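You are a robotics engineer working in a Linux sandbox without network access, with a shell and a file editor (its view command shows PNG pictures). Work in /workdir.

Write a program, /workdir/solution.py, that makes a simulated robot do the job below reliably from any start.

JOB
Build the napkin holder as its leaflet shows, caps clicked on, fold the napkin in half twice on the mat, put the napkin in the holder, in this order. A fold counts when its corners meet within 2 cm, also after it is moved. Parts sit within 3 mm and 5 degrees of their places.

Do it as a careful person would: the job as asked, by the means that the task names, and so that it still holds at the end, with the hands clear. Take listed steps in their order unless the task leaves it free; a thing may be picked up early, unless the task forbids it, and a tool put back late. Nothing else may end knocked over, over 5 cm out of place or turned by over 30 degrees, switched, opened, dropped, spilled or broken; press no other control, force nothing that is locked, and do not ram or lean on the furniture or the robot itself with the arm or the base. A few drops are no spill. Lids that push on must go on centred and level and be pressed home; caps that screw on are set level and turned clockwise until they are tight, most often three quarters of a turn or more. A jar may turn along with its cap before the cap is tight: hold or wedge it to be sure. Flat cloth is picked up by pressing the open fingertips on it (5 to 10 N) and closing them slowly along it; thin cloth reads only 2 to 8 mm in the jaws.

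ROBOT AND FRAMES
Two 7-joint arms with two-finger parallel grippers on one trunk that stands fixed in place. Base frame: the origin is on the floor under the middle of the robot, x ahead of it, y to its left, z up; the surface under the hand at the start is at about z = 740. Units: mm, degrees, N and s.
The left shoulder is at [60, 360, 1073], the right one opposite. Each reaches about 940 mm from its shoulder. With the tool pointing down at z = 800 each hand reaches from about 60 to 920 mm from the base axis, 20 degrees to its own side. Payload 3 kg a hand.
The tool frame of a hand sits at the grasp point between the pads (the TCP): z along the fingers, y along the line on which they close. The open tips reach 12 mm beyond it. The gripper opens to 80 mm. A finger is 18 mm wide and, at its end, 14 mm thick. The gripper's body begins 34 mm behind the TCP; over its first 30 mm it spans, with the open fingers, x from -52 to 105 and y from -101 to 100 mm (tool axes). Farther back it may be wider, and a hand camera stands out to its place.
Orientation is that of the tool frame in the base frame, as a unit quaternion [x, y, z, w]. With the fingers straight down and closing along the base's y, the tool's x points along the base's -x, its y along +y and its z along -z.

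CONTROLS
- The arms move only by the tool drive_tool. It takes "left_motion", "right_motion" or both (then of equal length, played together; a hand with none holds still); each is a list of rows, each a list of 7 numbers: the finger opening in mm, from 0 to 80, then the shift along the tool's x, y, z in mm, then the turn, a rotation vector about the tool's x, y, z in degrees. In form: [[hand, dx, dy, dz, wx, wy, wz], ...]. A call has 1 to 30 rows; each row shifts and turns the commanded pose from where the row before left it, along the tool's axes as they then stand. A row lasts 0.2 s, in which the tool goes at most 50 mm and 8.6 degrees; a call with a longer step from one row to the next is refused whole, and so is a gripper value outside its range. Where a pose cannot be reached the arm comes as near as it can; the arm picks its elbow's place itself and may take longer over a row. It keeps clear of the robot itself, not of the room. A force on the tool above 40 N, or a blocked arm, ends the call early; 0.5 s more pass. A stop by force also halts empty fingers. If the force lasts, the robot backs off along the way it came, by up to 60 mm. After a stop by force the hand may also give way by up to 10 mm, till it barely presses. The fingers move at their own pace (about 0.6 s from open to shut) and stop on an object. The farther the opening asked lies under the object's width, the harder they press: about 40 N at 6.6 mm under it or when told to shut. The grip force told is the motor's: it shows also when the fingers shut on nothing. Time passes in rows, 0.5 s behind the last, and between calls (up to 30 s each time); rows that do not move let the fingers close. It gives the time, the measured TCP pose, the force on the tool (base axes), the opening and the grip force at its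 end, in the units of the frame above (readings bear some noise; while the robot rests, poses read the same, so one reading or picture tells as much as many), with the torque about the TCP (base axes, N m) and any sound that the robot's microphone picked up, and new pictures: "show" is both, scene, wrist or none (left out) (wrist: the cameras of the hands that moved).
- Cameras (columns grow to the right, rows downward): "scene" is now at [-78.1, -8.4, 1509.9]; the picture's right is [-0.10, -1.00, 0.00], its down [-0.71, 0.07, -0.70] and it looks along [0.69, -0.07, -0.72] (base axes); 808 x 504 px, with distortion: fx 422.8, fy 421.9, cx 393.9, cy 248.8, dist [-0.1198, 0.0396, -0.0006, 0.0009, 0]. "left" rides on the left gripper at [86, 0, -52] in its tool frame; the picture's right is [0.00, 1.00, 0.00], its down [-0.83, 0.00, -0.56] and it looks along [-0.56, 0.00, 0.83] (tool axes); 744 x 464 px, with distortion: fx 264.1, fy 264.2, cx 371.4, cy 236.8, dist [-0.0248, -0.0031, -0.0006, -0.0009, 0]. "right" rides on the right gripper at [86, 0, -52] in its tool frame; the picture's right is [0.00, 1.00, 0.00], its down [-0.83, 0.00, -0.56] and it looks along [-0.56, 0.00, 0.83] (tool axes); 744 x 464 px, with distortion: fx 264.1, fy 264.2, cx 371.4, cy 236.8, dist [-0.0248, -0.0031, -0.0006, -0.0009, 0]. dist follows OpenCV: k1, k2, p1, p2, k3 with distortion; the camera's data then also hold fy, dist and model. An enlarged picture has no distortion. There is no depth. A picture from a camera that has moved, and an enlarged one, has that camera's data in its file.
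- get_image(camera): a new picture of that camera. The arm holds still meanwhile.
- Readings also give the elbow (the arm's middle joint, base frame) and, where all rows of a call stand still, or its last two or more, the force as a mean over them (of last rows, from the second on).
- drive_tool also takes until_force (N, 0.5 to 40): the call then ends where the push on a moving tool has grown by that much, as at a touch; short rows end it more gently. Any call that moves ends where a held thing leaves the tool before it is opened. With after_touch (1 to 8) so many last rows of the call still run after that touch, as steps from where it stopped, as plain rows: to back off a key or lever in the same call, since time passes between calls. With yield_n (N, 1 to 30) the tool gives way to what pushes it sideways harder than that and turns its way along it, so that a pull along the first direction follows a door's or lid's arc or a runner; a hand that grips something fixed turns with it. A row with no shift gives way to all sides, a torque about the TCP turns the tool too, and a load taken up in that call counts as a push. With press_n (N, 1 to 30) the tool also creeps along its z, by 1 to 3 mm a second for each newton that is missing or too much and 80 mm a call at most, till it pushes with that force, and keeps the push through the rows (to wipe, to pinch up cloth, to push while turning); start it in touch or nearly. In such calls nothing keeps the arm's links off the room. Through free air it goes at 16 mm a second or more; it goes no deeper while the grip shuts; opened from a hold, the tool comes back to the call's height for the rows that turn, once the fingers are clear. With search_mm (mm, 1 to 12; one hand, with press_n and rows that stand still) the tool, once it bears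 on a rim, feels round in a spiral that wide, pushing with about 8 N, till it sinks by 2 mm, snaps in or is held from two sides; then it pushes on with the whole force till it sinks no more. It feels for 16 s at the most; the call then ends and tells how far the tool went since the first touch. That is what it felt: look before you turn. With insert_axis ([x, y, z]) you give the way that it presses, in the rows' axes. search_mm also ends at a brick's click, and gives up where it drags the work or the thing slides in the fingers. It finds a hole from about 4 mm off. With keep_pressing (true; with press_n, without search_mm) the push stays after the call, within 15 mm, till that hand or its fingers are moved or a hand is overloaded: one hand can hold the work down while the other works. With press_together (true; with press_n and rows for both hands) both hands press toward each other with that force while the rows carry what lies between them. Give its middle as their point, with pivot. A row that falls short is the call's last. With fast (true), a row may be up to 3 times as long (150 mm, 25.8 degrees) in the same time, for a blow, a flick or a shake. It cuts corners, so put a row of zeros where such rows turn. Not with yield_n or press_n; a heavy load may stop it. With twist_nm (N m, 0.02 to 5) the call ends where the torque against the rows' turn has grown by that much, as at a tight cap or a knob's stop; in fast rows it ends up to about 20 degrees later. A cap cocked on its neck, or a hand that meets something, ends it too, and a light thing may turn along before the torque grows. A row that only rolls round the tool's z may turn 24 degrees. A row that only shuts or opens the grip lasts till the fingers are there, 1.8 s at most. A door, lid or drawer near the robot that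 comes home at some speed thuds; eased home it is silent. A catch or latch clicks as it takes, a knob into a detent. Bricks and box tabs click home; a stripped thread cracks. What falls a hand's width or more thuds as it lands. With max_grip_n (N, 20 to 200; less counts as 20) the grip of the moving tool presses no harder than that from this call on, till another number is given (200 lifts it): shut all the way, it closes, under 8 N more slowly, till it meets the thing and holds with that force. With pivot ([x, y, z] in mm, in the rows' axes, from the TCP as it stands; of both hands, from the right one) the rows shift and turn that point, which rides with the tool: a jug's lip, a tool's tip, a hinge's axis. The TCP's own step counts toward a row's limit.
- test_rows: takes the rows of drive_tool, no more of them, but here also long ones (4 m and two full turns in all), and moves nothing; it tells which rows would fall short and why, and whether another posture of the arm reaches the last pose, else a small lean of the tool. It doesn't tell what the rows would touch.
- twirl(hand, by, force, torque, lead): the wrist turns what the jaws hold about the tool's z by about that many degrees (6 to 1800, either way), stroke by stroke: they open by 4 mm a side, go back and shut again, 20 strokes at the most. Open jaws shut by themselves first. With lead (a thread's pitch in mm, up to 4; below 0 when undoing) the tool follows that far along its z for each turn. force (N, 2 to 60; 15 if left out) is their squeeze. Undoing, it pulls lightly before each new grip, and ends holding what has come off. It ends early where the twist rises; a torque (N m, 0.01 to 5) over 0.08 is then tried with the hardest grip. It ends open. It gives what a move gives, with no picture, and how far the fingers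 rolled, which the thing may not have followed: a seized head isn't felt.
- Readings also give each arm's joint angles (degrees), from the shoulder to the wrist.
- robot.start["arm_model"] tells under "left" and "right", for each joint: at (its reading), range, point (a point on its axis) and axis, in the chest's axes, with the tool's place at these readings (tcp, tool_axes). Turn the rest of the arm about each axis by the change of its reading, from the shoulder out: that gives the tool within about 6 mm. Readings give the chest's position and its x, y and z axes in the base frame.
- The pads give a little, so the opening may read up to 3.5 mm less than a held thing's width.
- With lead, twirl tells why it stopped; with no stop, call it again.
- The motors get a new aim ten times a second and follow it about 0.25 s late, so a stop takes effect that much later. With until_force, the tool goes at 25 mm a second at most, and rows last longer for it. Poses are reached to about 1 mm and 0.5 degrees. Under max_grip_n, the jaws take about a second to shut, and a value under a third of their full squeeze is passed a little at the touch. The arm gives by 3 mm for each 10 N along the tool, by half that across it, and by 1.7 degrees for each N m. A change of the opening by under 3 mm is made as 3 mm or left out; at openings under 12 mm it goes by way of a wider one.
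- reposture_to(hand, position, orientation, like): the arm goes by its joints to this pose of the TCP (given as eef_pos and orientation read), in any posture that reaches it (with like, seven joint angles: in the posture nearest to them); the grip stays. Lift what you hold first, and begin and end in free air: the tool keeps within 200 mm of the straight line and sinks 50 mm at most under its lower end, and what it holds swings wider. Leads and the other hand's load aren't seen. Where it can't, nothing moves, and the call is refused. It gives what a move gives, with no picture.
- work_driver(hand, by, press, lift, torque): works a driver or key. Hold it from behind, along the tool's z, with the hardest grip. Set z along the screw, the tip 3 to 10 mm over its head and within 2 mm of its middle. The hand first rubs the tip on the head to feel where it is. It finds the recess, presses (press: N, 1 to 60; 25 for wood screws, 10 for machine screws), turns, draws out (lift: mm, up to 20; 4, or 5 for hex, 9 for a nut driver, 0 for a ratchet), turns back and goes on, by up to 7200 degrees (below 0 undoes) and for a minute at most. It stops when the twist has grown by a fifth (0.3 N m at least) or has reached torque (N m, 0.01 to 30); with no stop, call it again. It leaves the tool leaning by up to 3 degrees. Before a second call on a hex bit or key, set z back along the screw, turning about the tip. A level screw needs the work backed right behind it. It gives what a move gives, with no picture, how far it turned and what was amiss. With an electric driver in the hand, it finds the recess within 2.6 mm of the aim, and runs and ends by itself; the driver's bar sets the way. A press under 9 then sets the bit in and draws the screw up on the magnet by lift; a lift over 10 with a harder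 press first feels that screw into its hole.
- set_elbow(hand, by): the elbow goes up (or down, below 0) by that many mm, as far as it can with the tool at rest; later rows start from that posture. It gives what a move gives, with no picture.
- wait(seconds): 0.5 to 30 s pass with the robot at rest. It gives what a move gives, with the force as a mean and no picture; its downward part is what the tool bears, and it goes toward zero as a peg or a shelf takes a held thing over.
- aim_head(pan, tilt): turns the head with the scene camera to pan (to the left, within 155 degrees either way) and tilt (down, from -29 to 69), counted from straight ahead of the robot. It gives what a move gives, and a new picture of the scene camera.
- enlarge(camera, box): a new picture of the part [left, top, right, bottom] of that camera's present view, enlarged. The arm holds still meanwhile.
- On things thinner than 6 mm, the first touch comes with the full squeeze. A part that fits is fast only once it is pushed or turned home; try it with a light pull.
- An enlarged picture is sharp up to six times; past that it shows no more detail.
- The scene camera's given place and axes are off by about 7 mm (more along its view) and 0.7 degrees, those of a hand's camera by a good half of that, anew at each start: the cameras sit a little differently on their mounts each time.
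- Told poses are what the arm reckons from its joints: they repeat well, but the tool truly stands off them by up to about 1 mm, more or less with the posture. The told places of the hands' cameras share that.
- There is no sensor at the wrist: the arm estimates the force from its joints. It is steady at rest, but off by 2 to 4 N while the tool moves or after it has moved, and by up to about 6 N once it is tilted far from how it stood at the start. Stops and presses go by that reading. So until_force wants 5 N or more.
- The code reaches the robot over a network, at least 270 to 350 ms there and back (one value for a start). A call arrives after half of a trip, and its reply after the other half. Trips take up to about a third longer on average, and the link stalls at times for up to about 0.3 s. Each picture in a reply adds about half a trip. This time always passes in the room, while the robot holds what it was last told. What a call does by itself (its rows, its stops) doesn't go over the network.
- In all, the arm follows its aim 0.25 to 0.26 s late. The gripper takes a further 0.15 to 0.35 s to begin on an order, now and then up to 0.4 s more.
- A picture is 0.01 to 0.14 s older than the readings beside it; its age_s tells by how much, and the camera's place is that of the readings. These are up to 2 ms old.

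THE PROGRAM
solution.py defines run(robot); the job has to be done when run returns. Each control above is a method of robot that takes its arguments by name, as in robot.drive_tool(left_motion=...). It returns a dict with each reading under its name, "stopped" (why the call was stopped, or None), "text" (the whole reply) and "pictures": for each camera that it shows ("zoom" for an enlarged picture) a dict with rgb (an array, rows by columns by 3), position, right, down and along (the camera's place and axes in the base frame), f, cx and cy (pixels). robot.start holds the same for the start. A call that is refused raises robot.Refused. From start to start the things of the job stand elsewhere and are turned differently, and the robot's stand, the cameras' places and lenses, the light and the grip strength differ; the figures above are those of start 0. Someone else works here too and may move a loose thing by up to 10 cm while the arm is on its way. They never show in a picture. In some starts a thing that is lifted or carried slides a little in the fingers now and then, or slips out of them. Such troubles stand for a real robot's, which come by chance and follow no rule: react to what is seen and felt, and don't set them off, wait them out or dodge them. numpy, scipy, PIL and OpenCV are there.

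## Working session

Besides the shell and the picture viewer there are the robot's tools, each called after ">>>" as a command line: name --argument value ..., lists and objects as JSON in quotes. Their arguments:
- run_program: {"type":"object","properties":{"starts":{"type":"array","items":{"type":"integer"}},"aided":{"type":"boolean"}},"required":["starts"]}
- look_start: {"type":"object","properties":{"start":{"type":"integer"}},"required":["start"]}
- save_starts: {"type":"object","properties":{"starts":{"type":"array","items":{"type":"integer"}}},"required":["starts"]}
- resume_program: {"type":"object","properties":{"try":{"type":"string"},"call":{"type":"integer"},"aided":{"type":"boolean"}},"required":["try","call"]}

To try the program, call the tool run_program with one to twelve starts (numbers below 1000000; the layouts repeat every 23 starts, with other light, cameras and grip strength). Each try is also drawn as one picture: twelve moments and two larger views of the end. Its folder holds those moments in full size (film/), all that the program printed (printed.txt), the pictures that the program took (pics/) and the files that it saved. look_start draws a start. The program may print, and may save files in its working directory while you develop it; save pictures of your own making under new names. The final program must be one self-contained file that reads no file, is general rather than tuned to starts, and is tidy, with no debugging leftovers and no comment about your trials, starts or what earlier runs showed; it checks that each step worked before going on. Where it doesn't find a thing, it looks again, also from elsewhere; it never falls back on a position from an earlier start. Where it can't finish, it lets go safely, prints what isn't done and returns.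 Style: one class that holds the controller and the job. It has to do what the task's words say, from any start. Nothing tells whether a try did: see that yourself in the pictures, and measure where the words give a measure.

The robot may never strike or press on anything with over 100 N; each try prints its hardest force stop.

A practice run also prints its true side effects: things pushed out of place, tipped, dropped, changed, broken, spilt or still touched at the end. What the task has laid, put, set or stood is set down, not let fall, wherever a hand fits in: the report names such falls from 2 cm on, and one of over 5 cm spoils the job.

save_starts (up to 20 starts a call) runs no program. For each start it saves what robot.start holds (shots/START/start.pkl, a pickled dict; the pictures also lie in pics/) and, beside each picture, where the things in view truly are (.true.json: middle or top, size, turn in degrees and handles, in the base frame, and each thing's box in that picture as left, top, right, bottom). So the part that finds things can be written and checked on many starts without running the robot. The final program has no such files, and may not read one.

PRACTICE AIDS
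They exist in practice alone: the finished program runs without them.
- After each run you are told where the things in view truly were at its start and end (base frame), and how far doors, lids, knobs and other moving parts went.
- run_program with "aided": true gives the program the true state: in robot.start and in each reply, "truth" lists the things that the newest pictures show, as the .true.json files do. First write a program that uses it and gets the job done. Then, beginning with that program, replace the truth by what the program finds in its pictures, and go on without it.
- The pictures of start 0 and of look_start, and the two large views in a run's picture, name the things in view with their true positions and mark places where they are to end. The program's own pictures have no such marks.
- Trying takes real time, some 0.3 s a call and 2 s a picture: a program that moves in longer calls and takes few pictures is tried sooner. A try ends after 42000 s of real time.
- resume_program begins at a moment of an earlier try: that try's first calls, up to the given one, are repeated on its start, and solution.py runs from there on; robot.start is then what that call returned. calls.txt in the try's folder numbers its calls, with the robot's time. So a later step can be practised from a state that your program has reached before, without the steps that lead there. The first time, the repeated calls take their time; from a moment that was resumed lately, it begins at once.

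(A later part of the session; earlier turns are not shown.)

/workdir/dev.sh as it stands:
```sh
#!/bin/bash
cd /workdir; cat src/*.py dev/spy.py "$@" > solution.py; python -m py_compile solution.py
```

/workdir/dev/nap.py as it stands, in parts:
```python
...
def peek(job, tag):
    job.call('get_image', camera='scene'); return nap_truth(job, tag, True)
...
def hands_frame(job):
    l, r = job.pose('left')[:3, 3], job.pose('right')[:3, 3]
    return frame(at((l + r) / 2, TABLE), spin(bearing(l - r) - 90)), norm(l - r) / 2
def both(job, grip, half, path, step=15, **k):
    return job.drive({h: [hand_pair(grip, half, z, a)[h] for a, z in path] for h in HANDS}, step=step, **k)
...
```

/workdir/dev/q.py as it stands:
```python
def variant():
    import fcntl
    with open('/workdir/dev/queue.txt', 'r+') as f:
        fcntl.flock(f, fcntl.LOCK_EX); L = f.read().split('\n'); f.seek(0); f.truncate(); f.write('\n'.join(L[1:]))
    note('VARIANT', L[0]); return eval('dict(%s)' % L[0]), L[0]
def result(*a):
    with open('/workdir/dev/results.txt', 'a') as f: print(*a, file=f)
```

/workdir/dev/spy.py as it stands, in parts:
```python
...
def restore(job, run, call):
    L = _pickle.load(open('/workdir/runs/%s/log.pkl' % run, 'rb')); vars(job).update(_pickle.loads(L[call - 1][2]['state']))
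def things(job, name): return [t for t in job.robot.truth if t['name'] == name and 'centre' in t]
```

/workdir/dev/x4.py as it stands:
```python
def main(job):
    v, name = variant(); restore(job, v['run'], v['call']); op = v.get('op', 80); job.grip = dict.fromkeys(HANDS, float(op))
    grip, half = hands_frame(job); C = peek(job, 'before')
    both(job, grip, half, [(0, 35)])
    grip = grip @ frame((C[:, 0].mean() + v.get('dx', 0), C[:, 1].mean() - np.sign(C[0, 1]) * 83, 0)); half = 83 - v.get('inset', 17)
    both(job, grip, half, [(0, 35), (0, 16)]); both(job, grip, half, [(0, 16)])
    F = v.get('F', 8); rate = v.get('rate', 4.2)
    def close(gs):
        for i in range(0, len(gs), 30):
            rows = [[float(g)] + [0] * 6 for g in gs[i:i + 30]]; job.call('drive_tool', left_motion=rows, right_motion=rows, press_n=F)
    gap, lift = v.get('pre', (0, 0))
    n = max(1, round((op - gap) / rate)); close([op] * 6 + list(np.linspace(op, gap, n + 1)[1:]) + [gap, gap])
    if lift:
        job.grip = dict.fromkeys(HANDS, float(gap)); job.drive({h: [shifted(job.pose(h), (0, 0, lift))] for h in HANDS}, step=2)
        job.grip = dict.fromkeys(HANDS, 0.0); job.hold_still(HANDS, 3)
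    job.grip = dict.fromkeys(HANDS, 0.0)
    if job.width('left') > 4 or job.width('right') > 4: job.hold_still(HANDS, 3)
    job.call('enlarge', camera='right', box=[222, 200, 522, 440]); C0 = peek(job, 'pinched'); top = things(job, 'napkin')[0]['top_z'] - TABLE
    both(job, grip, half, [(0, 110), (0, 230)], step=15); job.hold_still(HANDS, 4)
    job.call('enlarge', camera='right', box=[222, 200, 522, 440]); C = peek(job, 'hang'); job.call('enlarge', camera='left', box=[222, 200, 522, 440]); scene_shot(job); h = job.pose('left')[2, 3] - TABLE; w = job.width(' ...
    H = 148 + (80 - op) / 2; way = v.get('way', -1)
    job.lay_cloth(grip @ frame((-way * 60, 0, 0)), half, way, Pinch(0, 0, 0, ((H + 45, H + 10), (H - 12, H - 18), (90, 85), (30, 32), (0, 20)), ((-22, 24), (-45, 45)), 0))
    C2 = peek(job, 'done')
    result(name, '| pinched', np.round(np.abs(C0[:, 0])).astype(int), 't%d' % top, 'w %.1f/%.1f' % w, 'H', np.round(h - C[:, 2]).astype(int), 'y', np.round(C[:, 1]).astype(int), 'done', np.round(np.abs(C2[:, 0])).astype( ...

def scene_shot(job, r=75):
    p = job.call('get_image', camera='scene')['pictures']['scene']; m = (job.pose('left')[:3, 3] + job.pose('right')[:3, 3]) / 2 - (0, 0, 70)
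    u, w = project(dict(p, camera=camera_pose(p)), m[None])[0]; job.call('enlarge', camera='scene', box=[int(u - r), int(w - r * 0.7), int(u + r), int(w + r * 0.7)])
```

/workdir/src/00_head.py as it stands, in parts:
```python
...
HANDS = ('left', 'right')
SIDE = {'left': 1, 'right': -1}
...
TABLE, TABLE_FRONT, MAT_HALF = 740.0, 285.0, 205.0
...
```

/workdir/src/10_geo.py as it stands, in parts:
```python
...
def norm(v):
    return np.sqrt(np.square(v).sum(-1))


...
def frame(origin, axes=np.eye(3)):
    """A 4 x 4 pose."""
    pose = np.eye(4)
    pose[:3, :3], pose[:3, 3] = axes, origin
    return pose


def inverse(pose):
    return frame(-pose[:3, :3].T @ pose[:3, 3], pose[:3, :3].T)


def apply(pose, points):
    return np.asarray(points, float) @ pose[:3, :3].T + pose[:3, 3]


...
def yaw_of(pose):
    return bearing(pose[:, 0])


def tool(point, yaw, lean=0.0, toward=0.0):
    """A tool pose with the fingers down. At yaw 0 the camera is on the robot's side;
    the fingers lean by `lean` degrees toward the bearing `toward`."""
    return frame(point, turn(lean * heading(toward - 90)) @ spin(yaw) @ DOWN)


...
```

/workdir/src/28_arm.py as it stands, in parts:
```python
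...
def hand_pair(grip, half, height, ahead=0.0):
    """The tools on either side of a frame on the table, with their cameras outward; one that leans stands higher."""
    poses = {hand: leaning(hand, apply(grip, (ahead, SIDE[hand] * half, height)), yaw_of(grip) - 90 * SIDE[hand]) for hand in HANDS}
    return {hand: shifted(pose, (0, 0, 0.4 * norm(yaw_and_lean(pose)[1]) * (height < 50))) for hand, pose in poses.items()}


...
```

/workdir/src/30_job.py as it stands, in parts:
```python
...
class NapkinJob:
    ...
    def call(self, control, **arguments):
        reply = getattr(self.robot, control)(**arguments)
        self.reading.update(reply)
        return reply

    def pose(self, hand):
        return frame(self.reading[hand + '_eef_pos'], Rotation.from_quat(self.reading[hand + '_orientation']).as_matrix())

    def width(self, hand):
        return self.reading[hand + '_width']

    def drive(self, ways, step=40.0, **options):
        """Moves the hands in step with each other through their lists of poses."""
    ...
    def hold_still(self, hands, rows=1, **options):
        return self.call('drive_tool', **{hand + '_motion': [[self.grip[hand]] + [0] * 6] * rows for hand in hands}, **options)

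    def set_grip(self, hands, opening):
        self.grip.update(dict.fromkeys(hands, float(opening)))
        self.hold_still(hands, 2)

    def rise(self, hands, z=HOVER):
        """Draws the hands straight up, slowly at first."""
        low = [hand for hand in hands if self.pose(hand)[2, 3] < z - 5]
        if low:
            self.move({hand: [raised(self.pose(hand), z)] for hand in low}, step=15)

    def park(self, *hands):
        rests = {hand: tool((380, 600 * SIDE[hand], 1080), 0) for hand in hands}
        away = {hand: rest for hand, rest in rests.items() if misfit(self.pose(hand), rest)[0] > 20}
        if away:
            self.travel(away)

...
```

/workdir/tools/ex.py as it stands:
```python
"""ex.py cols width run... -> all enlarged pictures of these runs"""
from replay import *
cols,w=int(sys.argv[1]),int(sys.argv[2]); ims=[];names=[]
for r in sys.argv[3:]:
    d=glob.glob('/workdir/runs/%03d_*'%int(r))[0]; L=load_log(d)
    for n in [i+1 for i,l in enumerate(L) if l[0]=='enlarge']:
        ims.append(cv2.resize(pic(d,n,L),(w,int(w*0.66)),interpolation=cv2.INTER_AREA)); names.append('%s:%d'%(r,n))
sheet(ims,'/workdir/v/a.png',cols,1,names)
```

>>> resume_program --try "031_start83" --call 62 --aided true

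```text
start 83: the program ran to its end; ended at 207 s after 21 calls; force stops 0; side effects: none; picture: runs/042_start83/film.png
truly, at the start (base frame, mm): holder middle [559.0, -82.0, 768.0], turned -89.0 degrees; snowflake panel middle [642.0, -272.0, 764.0], turned -12.0 degrees; lettered panel middle [635.0, -307.0, 764.0], turned -12.0 degrees; snowflake panel middle [627.0, -343.0, 764.0], turned -12.0 degrees; lettered panel middle [620.0, -378.0, 764.0], turned -12.0 degrees; snow cap middle [728.0, -23.0, 750.0], turned -96.0 degrees; snow cap middle [792.0, -44.0, 750.0], turned 73.0 degrees; snow cap middle [817.0, -157.0, 750.0], turned -86.0 degrees; snow cap middle [785.0, -285.0, 750.0], turned -114.0 degrees; napkin middle [763.0, 321.0, 741.0], its own corners [[564.0, 449.0, 741.0], [633.0, 123.0, 741.0], [961.0, 199.0, 741.0], [894.0, 511.0, 741.0]], 98% lying open; mat top [710.0, 260.0, 740.0], turned 90.0 degrees; holder top [559.0, -82.0, 748.0], turned 91.0 degrees; panel rest middle [631.0, -325.0, 748.0], turned -102.0 degrees; long snowflake arm middle [585.0, -472.0, 746.0], turned -3.0 degrees; long snowflake arm middle [585.0, -538.0, 746.0], turned 1.0 degrees; long snowflake arm middle [735.0, -472.0, 746.0], turned 3.0 degrees
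truly, at the end (base frame, mm): holder middle [559.0, -82.0, 768.0], turned -89.0 degrees; snow cap middle [728.0, -23.0, 750.0], turned -96.0 degrees; snow cap middle [792.0, -44.0, 750.0], turned 73.0 degrees; snow cap middle [817.0, -157.0, 750.0], turned -86.0 degrees; napkin middle [561.0, 220.0, 744.0], its own corners [[499.0, 129.0, 741.0], [491.0, 125.0, 741.0], [495.0, 123.0, 742.0], [526.0, 126.0, 741.0]], 27% lying open; mat top [710.0, 260.0, 740.0], turned 90.0 degrees; holder top [559.0, -82.0, 748.0], turned 91.0 degrees; napkin holder leaflet middle [949.0, -133.0, 873.0], turned -90.0 degrees
calls 21 time 207
```

```bash
cd /workdir && cut -c24- dev/results.txt; cd tools; python ex.py 4 400 41 42
```

```text
62,op=42,inset=19,pre=(12,5) | pinched [152 151 149 145] t23 w 2.9/3.2 H [166 166 160 154] y [-86 -87 -89 -90] done [195 195 194 178] err 17 t19
62,op=42,inset=19 | pinched [151 149 147 144] t22 w 3.5/3.2 H [166 167 153 150] y [-82 -83 -91 -88] done [188 197 193 162] err 35 t23
```

View /workdir/v/a.png

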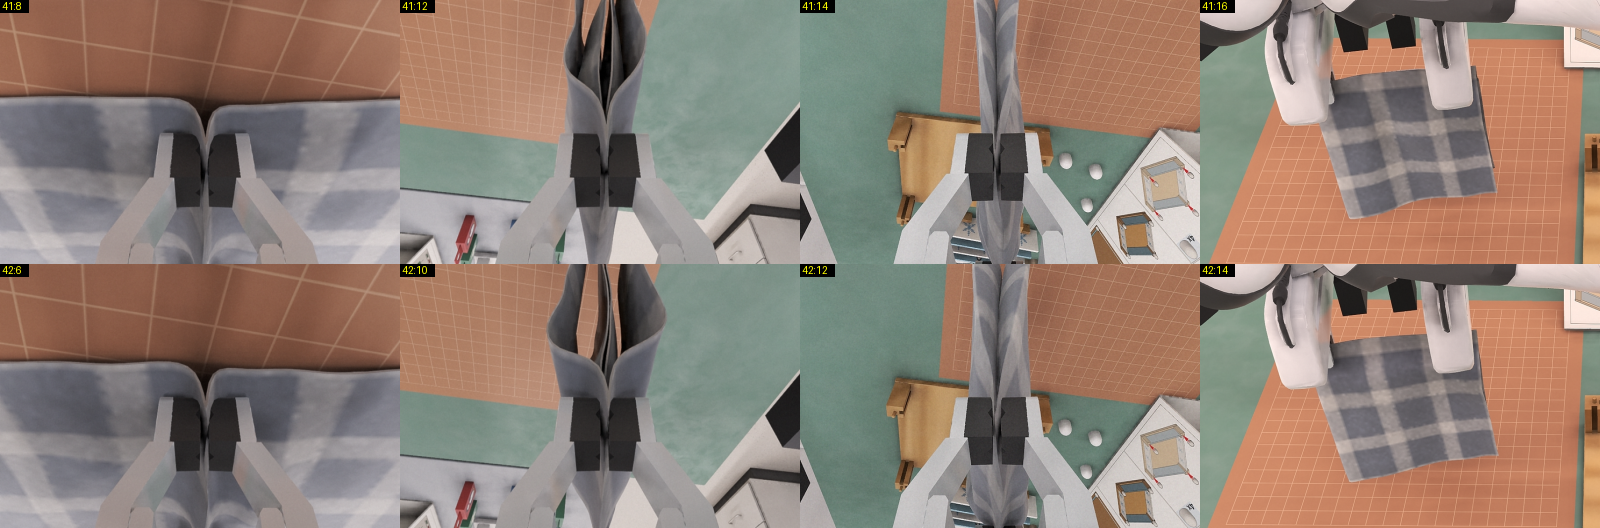

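```bash
cd /workdir && python - <<'E'
s=open('dev/x4.py').read()
s=s.replace("""both(job, grip, half, [(0, 110), (0, 230)], step=15);""","""half += v.get('pull', 0); both(job, grip, half, [(0, 110), (0, 230)], step=15);""")
s=s.replace("job.call('enlarge', camera='left', box=[222, 200, 522, 440]); scene_shot(job);","")
s=s.replace("    C2 = peek(job, 'done')\n","    C2 = peek(job, 'done'); job.call('enlarge', camera='right', box=[172, 100, 572, 400])\n")
open('dev/x4.py','w').write(s)
E
./dev.sh dev/nap.py dev/q.py dev/x4.py; : > dev/results.txt
cat > dev/queue.txt <<'E'
run='031_start83',call=62,op=42,inset=19,pre=(12,9)
run='031_start83',call=62,op=42,inset=19,pre=(18,5)
run='031_start83',call=62,op=42,inset=19,pre=(12,5),pull=3
run='031_start83',call=62,op=42,inset=13,pre=(12,5)
run='031_start83',call=62,op=80,inset=19,pre=(20,12)
E
```

```text
(no output)
```

>>> resume_program --try "031_start83" --call 62 --aided true

```text
start 83: the program ran to its end; ended at 210 s after 21 calls; force stops 0; side effects: none; picture: runs/043_start83/film.png
truly, at the start (base frame, mm): holder middle [559.0, -82.0, 768.0], turned -89.0 degrees; snowflake panel middle [642.0, -272.0, 764.0], turned -12.0 degrees; lettered panel middle [635.0, -307.0, 764.0], turned -12.0 degrees; snowflake panel middle [627.0, -343.0, 764.0], turned -12.0 degrees; lettered panel middle [620.0, -378.0, 764.0], turned -12.0 degrees; snow cap middle [728.0, -23.0, 750.0], turned -96.0 degrees; snow cap middle [792.0, -44.0, 750.0], turned 73.0 degrees; snow cap middle [817.0, -157.0, 750.0], turned -86.0 degrees; snow cap middle [785.0, -285.0, 750.0], turned -114.0 degrees; napkin middle [763.0, 321.0, 741.0], its own corners [[564.0, 449.0, 741.0], [633.0, 123.0, 741.0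], [961.0, 199.0, 741.0], [894.0, 511.0, 741.0]], 98% lying open; mat top [710.0, 260.0, 740.0], turned 90.0 degrees; holder top [559.0, -82.0, 748.0], turned 91.0 degrees; panel rest middle [631.0, -325.0, 748.0], turned -102.0 degrees; long snowflake arm middle [585.0, -472.0, 746.0], turned -3.0 degrees; long snowflake arm middle [585.0, -538.0, 746.0], turned 1.0 degrees; long snowflake arm middle [735.0, -472.0, 746.0], turned 3.0 degrees
truly, at the end (base frame, mm): holder middle [559.0, -82.0, 768.0], turned -89.0 degrees; snow cap middle [728.0, -23.0, 750.0], turned -96.0 degrees; snow cap middle [792.0, -44.0, 750.0], turned 73.0 degrees; snow cap middle [817.0, -157.0, 750.0], turned -86.0 degrees; napkin middle [563.0, 218.0, 743.0], its own corners [[500.0, 123.0, 741.0], [498.0, 121.0, 741.0], [502.0, 121.0, 743.0], [528.0, 123.0, 741.0]], 27% lying open; mat top [710.0, 260.0, 740.0], turned 90.0 degrees; holder top [559.0, -82.0, 748.0], turned 91.0 degrees; napkin holder leaflet middle [949.0, -133.0, 873.0], turned -90.0 degrees
calls 21 time 209
```

>>> resume_program --try "031_start83" --call 62 --aided true

```text
start 83: the program ran to its end; ended at 203 s after 21 calls; force stops 0; side effects: none; picture: runs/044_start83/film.png
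truly, at the start (base frame, mm): holder middle [559.0, -82.0, 768.0], turned -89.0 degrees; snowflake panel middle [642.0, -272.0, 764.0], turned -12.0 degrees; lettered panel middle [635.0, -307.0, 764.0], turned -12.0 degrees; snowflake panel middle [627.0, -343.0, 764.0], turned -12.0 degrees; lettered panel middle [620.0, -378.0, 764.0], turned -12.0 degrees; snow cap middle [728.0, -23.0, 750.0], turned -96.0 degrees; snow cap middle [792.0, -44.0, 750.0], turned 73.0 degrees; snow cap middle [817.0, -157.0, 750.0], turned -86.0 degrees; snow cap middle [785.0, -285.0, 750.0], turned -114.0 degrees; napkin middle [763.0, 321.0, 741.0], its own corners [[564.0, 449.0, 741.0], [633.0, 123.0, 741.0], [961.0, 199.0, 741.0], [894.0, 511.0, 741.0]], 98% lying open; mat top [710.0, 260.0, 740.0], turned 90.0 degrees; holder top [559.0, -82.0, 748.0], turned 91.0 degrees; panel rest middle [631.0, -325.0, 748.0], turned -102.0 degrees; long snowflake arm middle [585.0, -472.0, 746.0], turned -3.0 degrees; long snowflake arm middle [585.0, -538.0, 746.0], turned 1.0 degrees; long snowflake arm middle [735.0, -472.0, 746.0], turned 3.0 degrees
truly, at the end (base frame, mm): holder middle [559.0, -82.0, 768.0], turned -89.0 degrees; snow cap middle [728.0, -23.0, 750.0], turned -96.0 degrees; snow cap middle [792.0, -44.0, 750.0], turned 73.0 degrees; snow cap middle [817.0, -157.0, 750.0], turned -86.0 degrees; napkin middle [561.0, 220.0, 744.0], its own corners [[500.0, 128.0, 741.0], [493.0, 124.0, 741.0], [499.0, 122.0, 743.0], [528.0, 124.0, 741.0]], 27% lying open; mat top [710.0, 260.0, 740.0], turned 90.0 degrees; holder top [559.0, -82.0, 748.0], turned 91.0 degrees; napkin holder leaflet middle [949.0, -133.0, 873.0], turned -90.0 degrees
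calls 21 time 202
```

>>> resume_program --try "031_start83" --call 62 --aided true

```text
start 83: the program ran to its end; ended at 209 s after 21 calls; force stops 0; side effects: none; picture: runs/045_start83/film.png
truly, at the start (base frame, mm): holder middle [559.0, -82.0, 768.0], turned -89.0 degrees; snowflake panel middle [642.0, -272.0, 764.0], turned -12.0 degrees; lettered panel middle [635.0, -307.0, 764.0], turned -12.0 degrees; snowflake panel middle [627.0, -343.0, 764.0], turned -12.0 degrees; lettered panel middle [620.0, -378.0, 764.0], turned -12.0 degrees; snow cap middle [728.0, -23.0, 750.0], turned -96.0 degrees; snow cap middle [792.0, -44.0, 750.0], turned 73.0 degrees; snow cap middle [817.0, -157.0, 750.0], turned -86.0 degrees; snow cap middle [785.0, -285.0, 750.0], turned -114.0 degrees; napkin middle [763.0, 321.0, 741.0], its own corners [[564.0, 449.0, 741.0], [633.0, 123.0, 741.0], [961.0, 199.0, 741.0], [894.0, 511.0, 741.0]], 98% lying open; mat top [710.0, 260.0, 740.0], turned 90.0 degrees; holder top [559.0, -82.0, 748.0], turned 91.0 degrees; panel rest middle [631.0, -325.0, 748.0], turned -102.0 degrees; long snowflake arm middle [585.0, -472.0, 746.0], turned -3.0 degrees; long snowflake arm middle [585.0, -538.0, 746.0], turned 1.0 degrees; long snowflake arm middle [735.0, -472.0, 746.0], turned 3.0 degrees
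truly, at the end (base frame, mm): holder middle [559.0, -82.0, 768.0], turned -89.0 degrees; snow cap middle [728.0, -23.0, 750.0], turned -96.0 degrees; snow cap middle [792.0, -44.0, 750.0], turned 73.0 degrees; snow cap middle [817.0, -157.0, 750.0], turned -86.0 degrees; napkin middle [566.0, 219.0, 744.0], its own corners [[501.0, 130.0, 741.0], [495.0, 125.0, 741.0], [500.0, 123.0, 742.0], [533.0, 126.0, 741.0]], 27% lying open; mat top [710.0, 260.0, 740.0], turned 90.0 degrees; holder top [559.0, -82.0, 748.0], turned 91.0 degrees; napkin holder leaflet middle [949.0, -133.0, 873.0], turned -90.0 degrees
calls 21 time 208
```

>>> resume_program --try "031_start83" --call 62 --aided true

```text
start 83: the program ran to its end; ended at 210 s after 21 calls; force stops 0; side effects: none; picture: runs/046_start83/film.png
truly, at the start (base frame, mm): holder middle [559.0, -82.0, 768.0], turned -89.0 degrees; snowflake panel middle [642.0, -272.0, 764.0], turned -12.0 degrees; lettered panel middle [635.0, -307.0, 764.0], turned -12.0 degrees; snowflake panel middle [627.0, -343.0, 764.0], turned -12.0 degrees; lettered panel middle [620.0, -378.0, 764.0], turned -12.0 degrees; snow cap middle [728.0, -23.0, 750.0], turned -96.0 degrees; snow cap middle [792.0, -44.0, 750.0], turned 73.0 degrees; snow cap middle [817.0, -157.0, 750.0], turned -86.0 degrees; snow cap middle [785.0, -285.0, 750.0], turned -114.0 degrees; napkin middle [763.0, 321.0, 741.0], its own corners [[564.0, 449.0, 741.0], [633.0, 123.0, 741.0], [961.0, 199.0, 741.0], [894.0, 511.0, 741.0]], 98% lying open; mat top [710.0, 260.0, 740.0], turned 90.0 degrees; holder top [559.0, -82.0, 748.0], turned 91.0 degrees; panel rest middle [631.0, -325.0, 748.0], turned -102.0 degrees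; long snowflake arm middle [585.0, -472.0, 746.0], turned -3.0 degrees; long snowflake arm middle [585.0, -538.0, 746.0], turned 1.0 degrees; long snowflake arm middle [735.0, -472.0, 746.0], turned 3.0 degrees
truly, at the end (base frame, mm): holder middle [559.0, -82.0, 768.0], turned -89.0 degrees; snow cap middle [728.0, -23.0, 750.0], turned -96.0 degrees; snow cap middle [792.0, -44.0, 750.0], turned 73.0 degrees; snow cap middle [817.0, -157.0, 750.0], turned -86.0 degrees; napkin middle [561.0, 219.0, 743.0], its own corners [[498.0, 124.0, 741.0], [494.0, 124.0, 741.0], [497.0, 123.0, 742.0], [530.0, 125.0, 741.0]], 27% lying open; mat top [710.0, 260.0, 740.0], turned 90.0 degrees; holder top [559.0, -82.0, 748.0], turned 91.0 degrees; napkin holder leaflet middle [949.0, -133.0, 873.0], turned -90.0 degrees
calls 21 time 209
```

>>> resume_program --try "031_start83" --call 62 --aided true

```text
start 83: the program ran to its end; ended at 205 s after 21 calls; force stops 0; side effects: none; picture: runs/047_start83/film.png
truly, at the start (base frame, mm): holder middle [559.0, -82.0, 768.0], turned -89.0 degrees; snowflake panel middle [642.0, -272.0, 764.0], turned -12.0 degrees; lettered panel middle [635.0, -307.0, 764.0], turned -12.0 degrees; snowflake panel middle [627.0, -343.0, 764.0], turned -12.0 degrees; lettered panel middle [620.0, -378.0, 764.0], turned -12.0 degrees; snow cap middle [728.0, -23.0, 750.0], turned -96.0 degrees; snow cap middle [792.0, -44.0, 750.0], turned 73.0 degrees; snow cap middle [817.0, -157.0, 750.0], turned -86.0 degrees; snow cap middle [785.0, -285.0, 750.0], turned -114.0 degrees; napkin middle [763.0, 321.0, 741.0], its own corners [[564.0, 449.0, 741.0], [633.0, 123.0, 741.0], [961.0, 199.0, 741.0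], [894.0, 511.0, 741.0]], 98% lying open; mat top [710.0, 260.0, 740.0], turned 90.0 degrees; holder top [559.0, -82.0, 748.0], turned 91.0 degrees; panel rest middle [631.0, -325.0, 748.0], turned -102.0 degrees; long snowflake arm middle [585.0, -472.0, 746.0], turned -3.0 degrees; long snowflake arm middle [585.0, -538.0, 746.0], turned 1.0 degrees; long snowflake arm middle [735.0, -472.0, 746.0], turned 3.0 degrees
truly, at the end (base frame, mm): holder middle [559.0, -82.0, 768.0], turned -89.0 degrees; snow cap middle [728.0, -23.0, 750.0], turned -96.0 degrees; snow cap middle [792.0, -44.0, 750.0], turned 73.0 degrees; snow cap middle [817.0, -157.0, 750.0], turned -86.0 degrees; napkin middle [573.0, 221.0, 743.0], its own corners [[490.0, 138.0, 741.0], [515.0, 125.0, 741.0], [521.0, 122.0, 742.0], [520.0, 131.0, 741.0]], 27% lying open; mat top [710.0, 260.0, 740.0], turned 90.0 degrees; holder top [559.0, -82.0, 748.0], turned 91.0 degrees; napkin holder leaflet middle [949.0, -133.0, 873.0], turned -90.0 degrees
calls 21 time 204
```

```bash
cd /workdir && cut -c24- dev/results.txt; cd tools; python ex.py 6 266 43 44 45 46 47
```

```text
62,op=42,inset=19,pre=(12,9) | pinched [152 152 150 145] t24 w 2.6/3.2 H [167 165 161 153] y [-89 -89 -92 -93] done [188 191 187 161] err 30 t23
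62,op=42,inset=19,pre=(18,5) | pinched [152 152 150 146] t22 w 2.9/2.9 H [167 166 155 151] y [-85 -86 -93 -90] done [188 196 190 161] err 35 t22
62,op=42,inset=19,pre=(12,5),pull=3 | pinched [152 151 148 146] t22 w 2.9/3.2 H [166 166 152 149] y [-87 -86 -92 -89] done [186 193 188 155] err 38 t22
62,op=42,inset=13,pre=(12,5) | pinched [152 151 149 146] t22 w 3.8/3.2 H [161 165 153 149] y [-89 -87 -95 -92] done [189 193 190 158] err 36 t22
62,op=80,inset=19,pre=(20,12) | pinched [148 134 133 129] t38 w 3.2/3.2 H [173 150 147 148] y [-69 -88 -90 -83] done [194 172 167 166] err 34 t22
```

View /workdir/v/a.png

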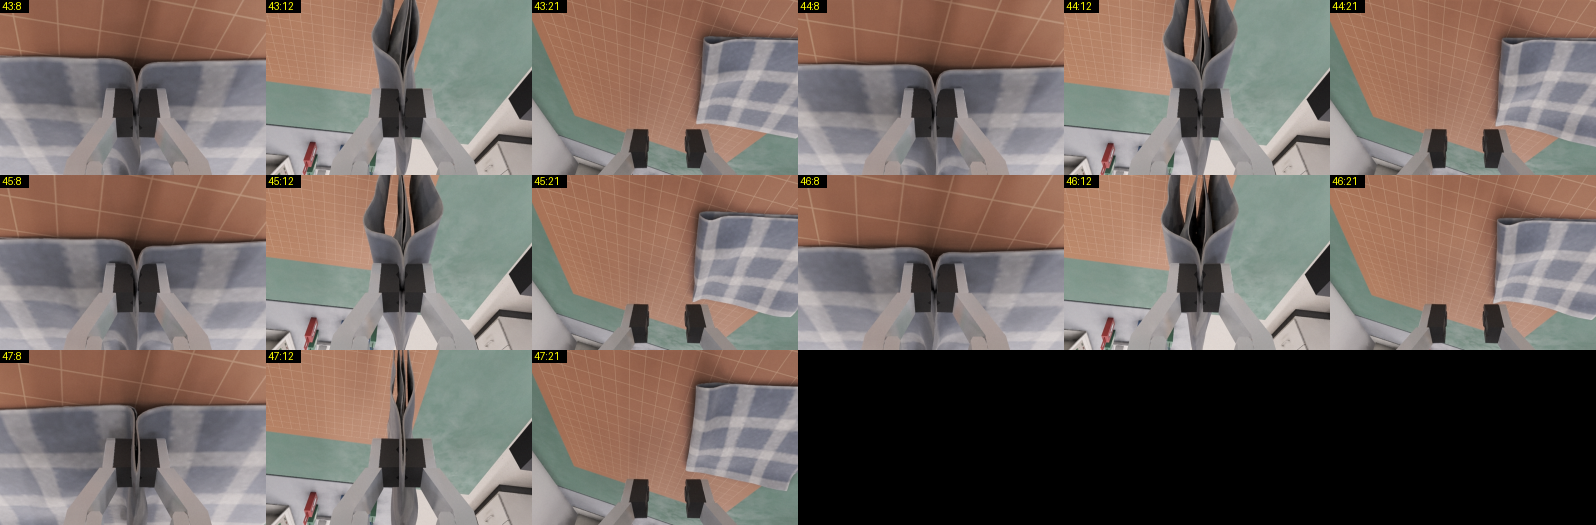

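```bash
cd /workdir && sed -n '/def finger_boxes/,/^def holder/p' src/25_models.py | head -40; cat > dev/x5.py <<'E'
def main(job):
    v, name = variant(); restore(job, v['run'], v['call']); op = v.get('op', 44); job.grip = dict.fromkeys(HANDS, float(op))
    grip, half = hands_frame(job); C = peek(job, 'before'); free = np.sign(C[0, 1])
    both(job, grip, half, [(0, 45)])
    grip = grip @ frame((C[:, 0].mean() + v.get('dx', 0), C[:, 1].mean(), 0))
    fh = 'left' if free > 0 else 'right'; ch = 'right' if free > 0 else 'left'
    ins = dict(zip((fh, ch), v['ins'])); hs = [h for h in HANDS if h in ins]; lean = v.get('lean', 0)
    def P(h, a, z, g=grip): return tool(apply(g, (a, -free * ins[h], z)), yaw_of(g) - 90 * SIDE[h], lean, yaw_of(g) - 90 * SIDE[h])
    def go(path, step=15, g=grip): return job.drive({h: [P(h, a, z, g) for a, z in path] for h in hs}, step=step)
    if len(hs) == 1: job.park(ch)
    z0 = 16 + lean * 0.12
    go([(0, 45), (0, z0)]); go([(0, z0)])
    F = v.get('F', 8); n = round(op / 4.2); gs = [op] * 6 + list(np.linspace(op, 0, n + 1)[1:]) + [0, 0]
    job.call('drive_tool', **{h + '_motion': [[float(g)] + [0] * 6 for g in gs] for h in hs}, press_n=F)
    job.grip = dict.fromkeys(HANDS, 0.0)
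    if any(job.width(h) > 4 for h in hs): job.hold_still(hs, 3)
    def look(tag):
        job.call('enlarge', camera=fh, box=[172, 120, 572, 420]); job.call('get_image', camera='scene'); t = things(job, 'napkin')[0]
        return apply(inverse(grip), np.array(t['own_corners'], float)), t['top_z'] - TABLE
    C0, top = look('pinched')
    go([(0, 110), (0, 230)]); job.hold_still(hs, 4)
    C, _ = look('hang'); h = job.pose(fh)[2, 3] - TABLE; w = [job.width(h) for h in hs]
    H = 148 + (80 - op) / 2; way = v.get('way', -1); g = grip @ frame((-way * 60, 0, 0))
    go([(way * (H + 45), H + 10)], g=g); job.hold_still(hs, 3)
    go([(way * a, z) for a, z in ((H - 12, H - 18), (90, 85), (30, 32), (0, 20))], 12, g); job.set_grip(hs, 26)
    go([(-way * 22, 24), (-way * 45, 45)], 8, g); job.rise(hs, 870)
    C2, t2 = look('done'); I = lambda a: np.round(a).astype(int)
    result(name, '| pinched', I(np.abs(C0[:, 0])), 't%d' % top, 'w', w, 'H', I(h - C[:, 2]), 'y', I(C[:, 1]), 'done', I(np.abs(C2[:, 0])), I(C2[:, 1]), 'err %d' % max(norm(a - b) for a in C2 for b in C2), 't%d' % t2)
E
./dev.sh dev/nap.py dev/q.py dev/x5.py; : > dev/results.txt
cat > dev/queue.txt <<'E'
run='031_start83',call=62,ins=(84,)
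run='031_start83',call=62,ins=(20,124),lean=15
run='031_start83',call=62,ins=(40,145),lean=15
E
```

```text
def finger_boxes(opening):
    gap = opening / 2
    return [box(np.eye(4), x, (side * gap, side * (gap + thick)), z) for side in (1, -1)
            for x, thick, z in (((-9, 9), 14, (2, 12)), ((-10, 10), 20, (-13, 2)), ((-11, 11), 26, (-34, -13)))]


def hand_boxes(opening):
    """Fingers, body, camera and wrist in the tool's frame."""
    origin = np.eye(4)
    camera = frame((90, 0, -63), turn((0, -34, 0)))
    return finger_boxes(opening) + [
        box(origin, (-22, 22), (-101, 101), (-60, -34)), box(origin, (-32, 32), (-104, 104), (-100, -60)),
        box(origin, (-52, 0), (-18, 18), (-80, -41)), box(camera, (-15, 15), (-22, 22), (-14, 14)),
        box(origin, (0, 85), (-15, 15), (-95, -62)), box(origin, (-46, 46), (-46, 46), (-260, -100))]


def grown(boxes, margin):
    return [(middle, half + margin) for middle, half in boxes]


def post_frame(corner):
    """A post's place on the holder, with x and y pointing outward."""
    return frame((0, 0, 0), spin(90 * corner)) @ frame((POST_AT, POST_AT, 0))


def slot_frame(side):
    """Where a seated panel stands on the holder, with x along it."""
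    return frame((0, 0, 0), spin(90 * side)) @ frame((POST_AT, 0, FLOOR), spin(90))


def prism_edges(pose, corners, bottom, top):
    ring = list(zip(corners, corners[1:] + corners[:1]))
    edges = [((*a, z), (*b, z)) for a, b in ring for z in (bottom, top)] + [((*a, bottom), (*a, top)) for a in corners]
    return [apply(pose, edge) for edge in edges]


def rectangle(x, y):
    return [(x, y), (-x, y), (-x, -y), (x, -y)]
```

>>> resume_program --try "031_start83" --call 62 --aided true

```text
start 83: the program ran to its end; ended at 208 s after 20 calls; force stops 0; side effects: none; picture: runs/048_start83/film.png
truly, at the start (base frame, mm): holder middle [559.0, -82.0, 768.0], turned -89.0 degrees; snowflake panel middle [642.0, -272.0, 764.0], turned -12.0 degrees; lettered panel middle [635.0, -307.0, 764.0], turned -12.0 degrees; snowflake panel middle [627.0, -343.0, 764.0], turned -12.0 degrees; lettered panel middle [620.0, -378.0, 764.0], turned -12.0 degrees; snow cap middle [728.0, -23.0, 750.0], turned -96.0 degrees; snow cap middle [792.0, -44.0, 750.0], turned 73.0 degrees; snow cap middle [817.0, -157.0, 750.0], turned -86.0 degrees; snow cap middle [785.0, -285.0, 750.0], turned -114.0 degrees; napkin middle [763.0, 321.0, 741.0], its own corners [[564.0, 449.0, 741.0], [633.0, 123.0, 741.0], [961.0, 199.0, 741.0], [894.0, 511.0, 741.0]], 98% lying open; mat top [710.0, 260.0, 740.0], turned 90.0 degrees; holder top [559.0, -82.0, 748.0], turned 91.0 degrees; panel rest middle [631.0, -325.0, 748.0], turned -102.0 degrees; long snowflake arm middle [585.0, -472.0, 746.0], turned -3.0 degrees; long snowflake arm middle [585.0, -538.0, 746.0], turned 1.0 degrees; long snowflake arm middle [735.0, -472.0, 746.0], turned 3.0 degrees
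truly, at the end (base frame, mm): holder middle [559.0, -82.0, 768.0], turned -89.0 degrees; snow cap middle [728.0, -23.0, 750.0], turned -96.0 degrees; snow cap middle [792.0, -44.0, 750.0], turned 73.0 degrees; snow cap middle [817.0, -157.0, 750.0], turned -86.0 degrees; napkin middle [517.0, 224.0, 755.0], its own corners [[603.0, 247.0, 741.0], [470.0, 250.0, 741.0], [466.0, 115.0, 741.0], [463.0, 143.0, 741.0]], 23% lying open; mat top [710.0, 260.0, 740.0], turned 90.0 degrees; holder top [559.0, -82.0, 748.0], turned 91.0 degrees; star ornament pack middle [550.0, 760.0, 778.0], turned -90.0 degrees; snowflake ornament pack middle [650.0, 760.0, 778.0], turned -84.0 degrees
calls 20 time 207
```

>>> resume_program --try "031_start83" --call 62 --aided true

```text
start 83: the program ran to its end; ended at 207 s after 19 calls; force stops 0; side effects: none; picture: runs/049_start83/film.png
truly, at the start (base frame, mm): holder middle [559.0, -82.0, 768.0], turned -89.0 degrees; snowflake panel middle [642.0, -272.0, 764.0], turned -12.0 degrees; lettered panel middle [635.0, -307.0, 764.0], turned -12.0 degrees; snowflake panel middle [627.0, -343.0, 764.0], turned -12.0 degrees; lettered panel middle [620.0, -378.0, 764.0], turned -12.0 degrees; snow cap middle [728.0, -23.0, 750.0], turned -96.0 degrees; snow cap middle [792.0, -44.0, 750.0], turned 73.0 degrees; snow cap middle [817.0, -157.0, 750.0], turned -86.0 degrees; snow cap middle [785.0, -285.0, 750.0], turned -114.0 degrees; napkin middle [763.0, 321.0, 741.0], its own corners [[564.0, 449.0, 741.0], [633.0, 123.0, 741.0], [961.0, 199.0, 741.0], [894.0, 511.0, 741.0]], 98% lying open; mat top [710.0, 260.0, 740.0], turned 90.0 degrees; holder top [559.0, -82.0, 748.0], turned 91.0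 degrees; panel rest middle [631.0, -325.0, 748.0], turned -102.0 degrees; long snowflake arm middle [585.0, -472.0, 746.0], turned -3.0 degrees; long snowflake arm middle [585.0, -538.0, 746.0], turned 1.0 degrees; long snowflake arm middle [735.0, -472.0, 746.0], turned 3.0 degrees
truly, at the end (base frame, mm): holder middle [559.0, -82.0, 768.0], turned -89.0 degrees; snow cap middle [728.0, -23.0, 750.0], turned -96.0 degrees; snow cap middle [792.0, -44.0, 750.0], turned 73.0 degrees; snow cap middle [817.0, -157.0, 750.0], turned -86.0 degrees; napkin middle [555.0, 215.0, 743.0], its own corners [[493.0, 117.0, 741.0], [494.0, 115.0, 742.0], [497.0, 119.0, 743.0], [509.0, 125.0, 741.0]], 26% lying open; mat top [710.0, 260.0, 740.0], turned 90.0 degrees; holder top [559.0, -82.0, 748.0], turned 91.0 degrees; napkin holder leaflet middle [949.0, -133.0, 873.0], turned -90.0 degrees
calls 19 time 205
```

>>> resume_program --try "031_start83" --call 62 --aided true

```text
start 83: the program ran to its end; ended at 211 s after 20 calls; force stops 0; side effects: none; picture: runs/050_start83/film.png
truly, at the start (base frame, mm): holder middle [559.0, -82.0, 768.0], turned -89.0 degrees; snowflake panel middle [642.0, -272.0, 764.0], turned -12.0 degrees; lettered panel middle [635.0, -307.0, 764.0], turned -12.0 degrees; snowflake panel middle [627.0, -343.0, 764.0], turned -12.0 degrees; lettered panel middle [620.0, -378.0, 764.0], turned -12.0 degrees; snow cap middle [728.0, -23.0, 750.0], turned -96.0 degrees; snow cap middle [792.0, -44.0, 750.0], turned 73.0 degrees; snow cap middle [817.0, -157.0, 750.0], turned -86.0 degrees; snow cap middle [785.0, -285.0, 750.0], turned -114.0 degrees; napkin middle [763.0, 321.0, 741.0], its own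 corners [[564.0, 449.0, 741.0], [633.0, 123.0, 741.0], [961.0, 199.0, 741.0], [894.0, 511.0, 741.0]], 98% lying open; mat top [710.0, 260.0, 740.0], turned 90.0 degrees; holder top [559.0, -82.0, 748.0], turned 91.0 degrees; panel rest middle [631.0, -325.0, 748.0], turned -102.0 degrees; long snowflake arm middle [585.0, -472.0, 746.0], turned -3.0 degrees; long snowflake arm middle [585.0, -538.0, 746.0], turned 1.0 degrees; long snowflake arm middle [735.0, -472.0, 746.0], turned 3.0 degrees
truly, at the end (base frame, mm): holder middle [559.0, -82.0, 768.0], turned -89.0 degrees; snow cap middle [728.0, -23.0, 750.0], turned -96.0 degrees; snow cap middle [792.0, -44.0, 750.0], turned 73.0 degrees; snow cap middle [817.0, -157.0, 750.0], turned -86.0 degrees; napkin middle [570.0, 221.0, 744.0], its own corners [[526.0, 116.0, 741.0], [507.0, 127.0, 741.0], [509.0, 126.0, 741.0], [553.0, 142.0, 740.0]], 26% lying open; mat top [710.0, 260.0, 740.0], turned 90.0 degrees; holder top [559.0, -82.0, 748.0], turned 91.0 degrees; napkin holder leaflet middle [949.0, -133.0, 873.0], turned -90.0 degrees
calls 20 time 210
```

```bash
cd /workdir && cut -c24- dev/results.txt; cd tools; python ex.py 3 400 48 49 50
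```

```text
62,ins=(84,) | pinched [166 157 148 144] t24 w [2.2] H [223 223 169 166] y [ 69 117  15   9] done [ 42  88 118 115] [ 95 122  -9  19] err 190 t52
62,ins=(20,124),lean=15 | pinched [152 144 143 144] t20 w [1.9, 3.2] H [167 166 158 156] y [-11  -8  -5  -4] done [91 90 86 73] [-13 -15 -11  -8] err 18 t23
62,ins=(40,145),lean=15 | pinched [159 143 142 143] t23 w [1.9, 2.6] H [164 165 163 148] y [-5  0  0 -5] done [58 75 73 27] [-20  -5  -7   1] err 48 t27
```

View /workdir/v/a.png

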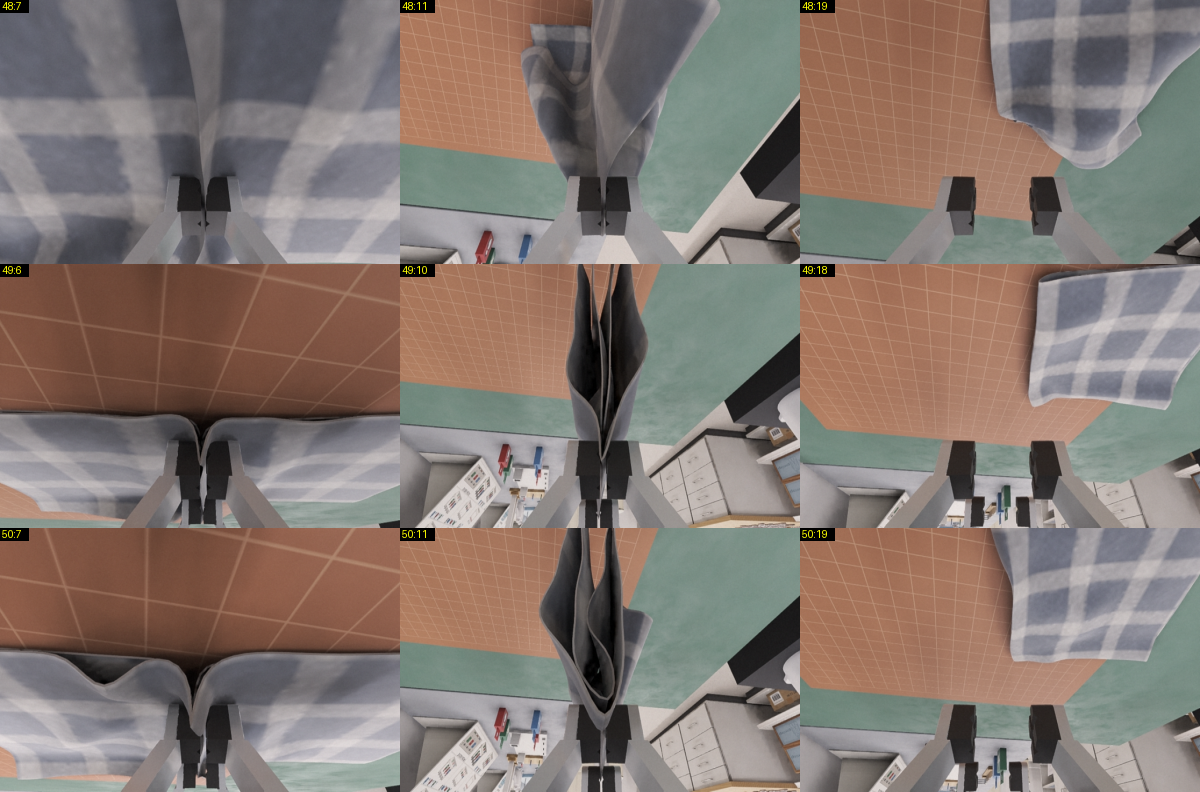

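```bash
cd /workdir && cat > dev/x6.py <<'E'
def main(job):
    v, name = variant(); restore(job, v['run'], v['call']); op = v.get('op', 42); job.grip = dict.fromkeys(HANDS, float(op))
    grip, half = hands_frame(job); C = peek(job, 'before'); free = np.sign(C[0, 1])
    both(job, grip, half, [(0, 35)])
    fh = 'left' if free > 0 else 'right'; ch = 'right' if free > 0 else 'left'
    i1, i2 = v.get('ins', (19, 19)); half = (166 - i1 - i2) / 2
    grip = grip @ frame((C[:, 0].mean() + v.get('dx', 0), C[:, 1].mean() - free * (i1 + half), 0))
    both(job, grip, half, [(0, 35), (0, 16)]); both(job, grip, half, [(0, 16)])
    F = v.get('F', 8); n = round(op / 4.2); gs = [op] * 6 + list(np.linspace(op, 0, n + 1)[1:]) + [0, 0]
    job.call('drive_tool', **{h + '_motion': [[float(g)] + [0] * 6 for g in gs] for h in HANDS}, press_n=F)
    job.grip = dict.fromkeys(HANDS, 0.0)
    if any(job.width(h) > 4 for h in HANDS): job.hold_still(HANDS, 3)
    I = lambda a: np.round(a).astype(int); out = []
    def look(tag, cam=fh):
        job.call('enlarge', camera=cam, box=[122, 80, 622, 420]); job.call('get_image', camera='scene'); t = things(job, 'napkin')[0]
        C = apply(inverse(grip), np.array(t['own_corners'], float)); h = job.pose(fh)[2, 3] - TABLE
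        out.append('%s %s' % (tag, I(h - C[:, 2]) if tag == 'H' else I(np.abs(C[:, 0]))) + (' w%.1f/%.1f' % (job.width(fh), job.width(ch)) if tag == 'H' else '' if tag == 'P' else ' e%d t%d' % (max(norm(a - b) for a in C for b in C), t['top_z'] - TABLE)))
    look('P')
    both(job, grip, half, [(0, 110), (0, 230)]); job.hold_still(HANDS, 4); look('H')
    H = 148 + (80 - op) / 2; way = v.get('way', -1); grip = grip @ frame((-way * 60, 0, 0))
    both(job, grip, half, [(way * (H + 45), H + 10)]); job.hold_still(HANDS, 3)
    both(job, grip, half, [(way * a, z) for a, z in ((H - 12, H - 18), (90, 85), (30, 32), (0, 20))], 12); look('laid')
    def sweep(h):
        job.set_grip([h], 26); job.drive({h: [hand_pair(grip, half, z, -way * a)[h] for a, z in ((22, 24), (45, 45))]}, step=8); job.rise([h], 830)
    sweep(ch); job.grip[ch] = 0.0
    a0, a1, ang = v.get('stroke', (100, 140, 22)); lean = v.get('lean', 20)
    def P(r, z): return tool(apply(grip, (way * r * np.cos(np.radians(ang)), free * (half - r * np.sin(np.radians(ang))), z)), yaw_of(grip) - 90 * SIDE[ch], lean, yaw_of(grip) + 90 * free)
    job.drive({ch: [hand_pair(grip, half, 90, way * a0)[ch], P(a0, 50), P(a0, 22)]}, step=20)
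    job.hold_still([ch], 6, press_n=v.get('N', 3)); z = job.pose(ch)[2, 3] - TABLE
    job.drive({ch: [P(a1, z)]}, step=6, press_n=v.get('N', 3)); job.drive({ch: [P(a1, 40), hand_pair(grip, half, 110, way * a1)[ch]]}, step=15); look('stroked')
    sweep(fh); look('done')
    result(name, '|', *out)
E
./dev.sh dev/nap.py dev/q.py dev/x6.py; : > dev/results.txt
cat > dev/queue.txt <<'E'
run='031_start83',call=62
run='031_start69',call=63,way=1
E
```

```text
(no output)
```

>>> resume_program --try "031_start83" --call 62 --aided true

```text
start 83: the program ran to its end; ended at 221 s after 30 calls; force stops 0; side effects: none; picture: runs/051_start83/film.png
truly, at the start (base frame, mm): holder middle [559.0, -82.0, 768.0], turned -89.0 degrees; snowflake panel middle [642.0, -272.0, 764.0], turned -12.0 degrees; lettered panel middle [635.0, -307.0, 764.0], turned -12.0 degrees; snowflake panel middle [627.0, -343.0, 764.0], turned -12.0 degrees; lettered panel middle [620.0, -378.0, 764.0], turned -12.0 degrees; snow cap middle [728.0, -23.0, 750.0], turned -96.0 degrees; snow cap middle [792.0, -44.0, 750.0], turned 73.0 degrees; snow cap middle [817.0, -157.0, 750.0], turned -86.0 degrees; snow cap middle [785.0, -285.0, 750.0], turned -114.0 degrees; napkin middle [763.0, 321.0, 741.0], its own corners [[564.0, 449.0, 741.0], [633.0, 123.0, 741.0], [961.0, 199.0, 741.0], [894.0, 511.0, 741.0]], 98% lying open; mat top [710.0, 260.0, 740.0], turned 90.0 degrees; holder top [559.0, -82.0, 748.0], turned 91.0 degrees; panel rest middle [631.0, -325.0, 748.0], turned -102.0 degrees; long snowflake arm middle [585.0, -472.0, 746.0], turned -3.0 degrees; long snowflake arm middle [585.0, -538.0, 746.0], turned 1.0 degrees; long snowflake arm middle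 [735.0, -472.0, 746.0], turned 3.0 degrees
truly, at the end (base frame, mm): holder middle [559.0, -82.0, 768.0], turned -89.0 degrees; snow cap middle [728.0, -23.0, 750.0], turned -96.0 degrees; snow cap middle [792.0, -44.0, 750.0], turned 73.0 degrees; snow cap middle [817.0, -157.0, 750.0], turned -86.0 degrees; napkin middle [563.0, 222.0, 744.0], its own corners [[500.0, 132.0, 741.0], [492.0, 127.0, 741.0], [498.0, 126.0, 743.0], [527.0, 128.0, 741.0]], 27% lying open; mat top [710.0, 260.0, 740.0], turned 90.0 degrees; holder top [559.0, -82.0, 748.0], turned 91.0 degrees; napkin holder leaflet middle [949.0, -133.0, 873.0], turned -90.0 degrees
calls 30 time 220
```

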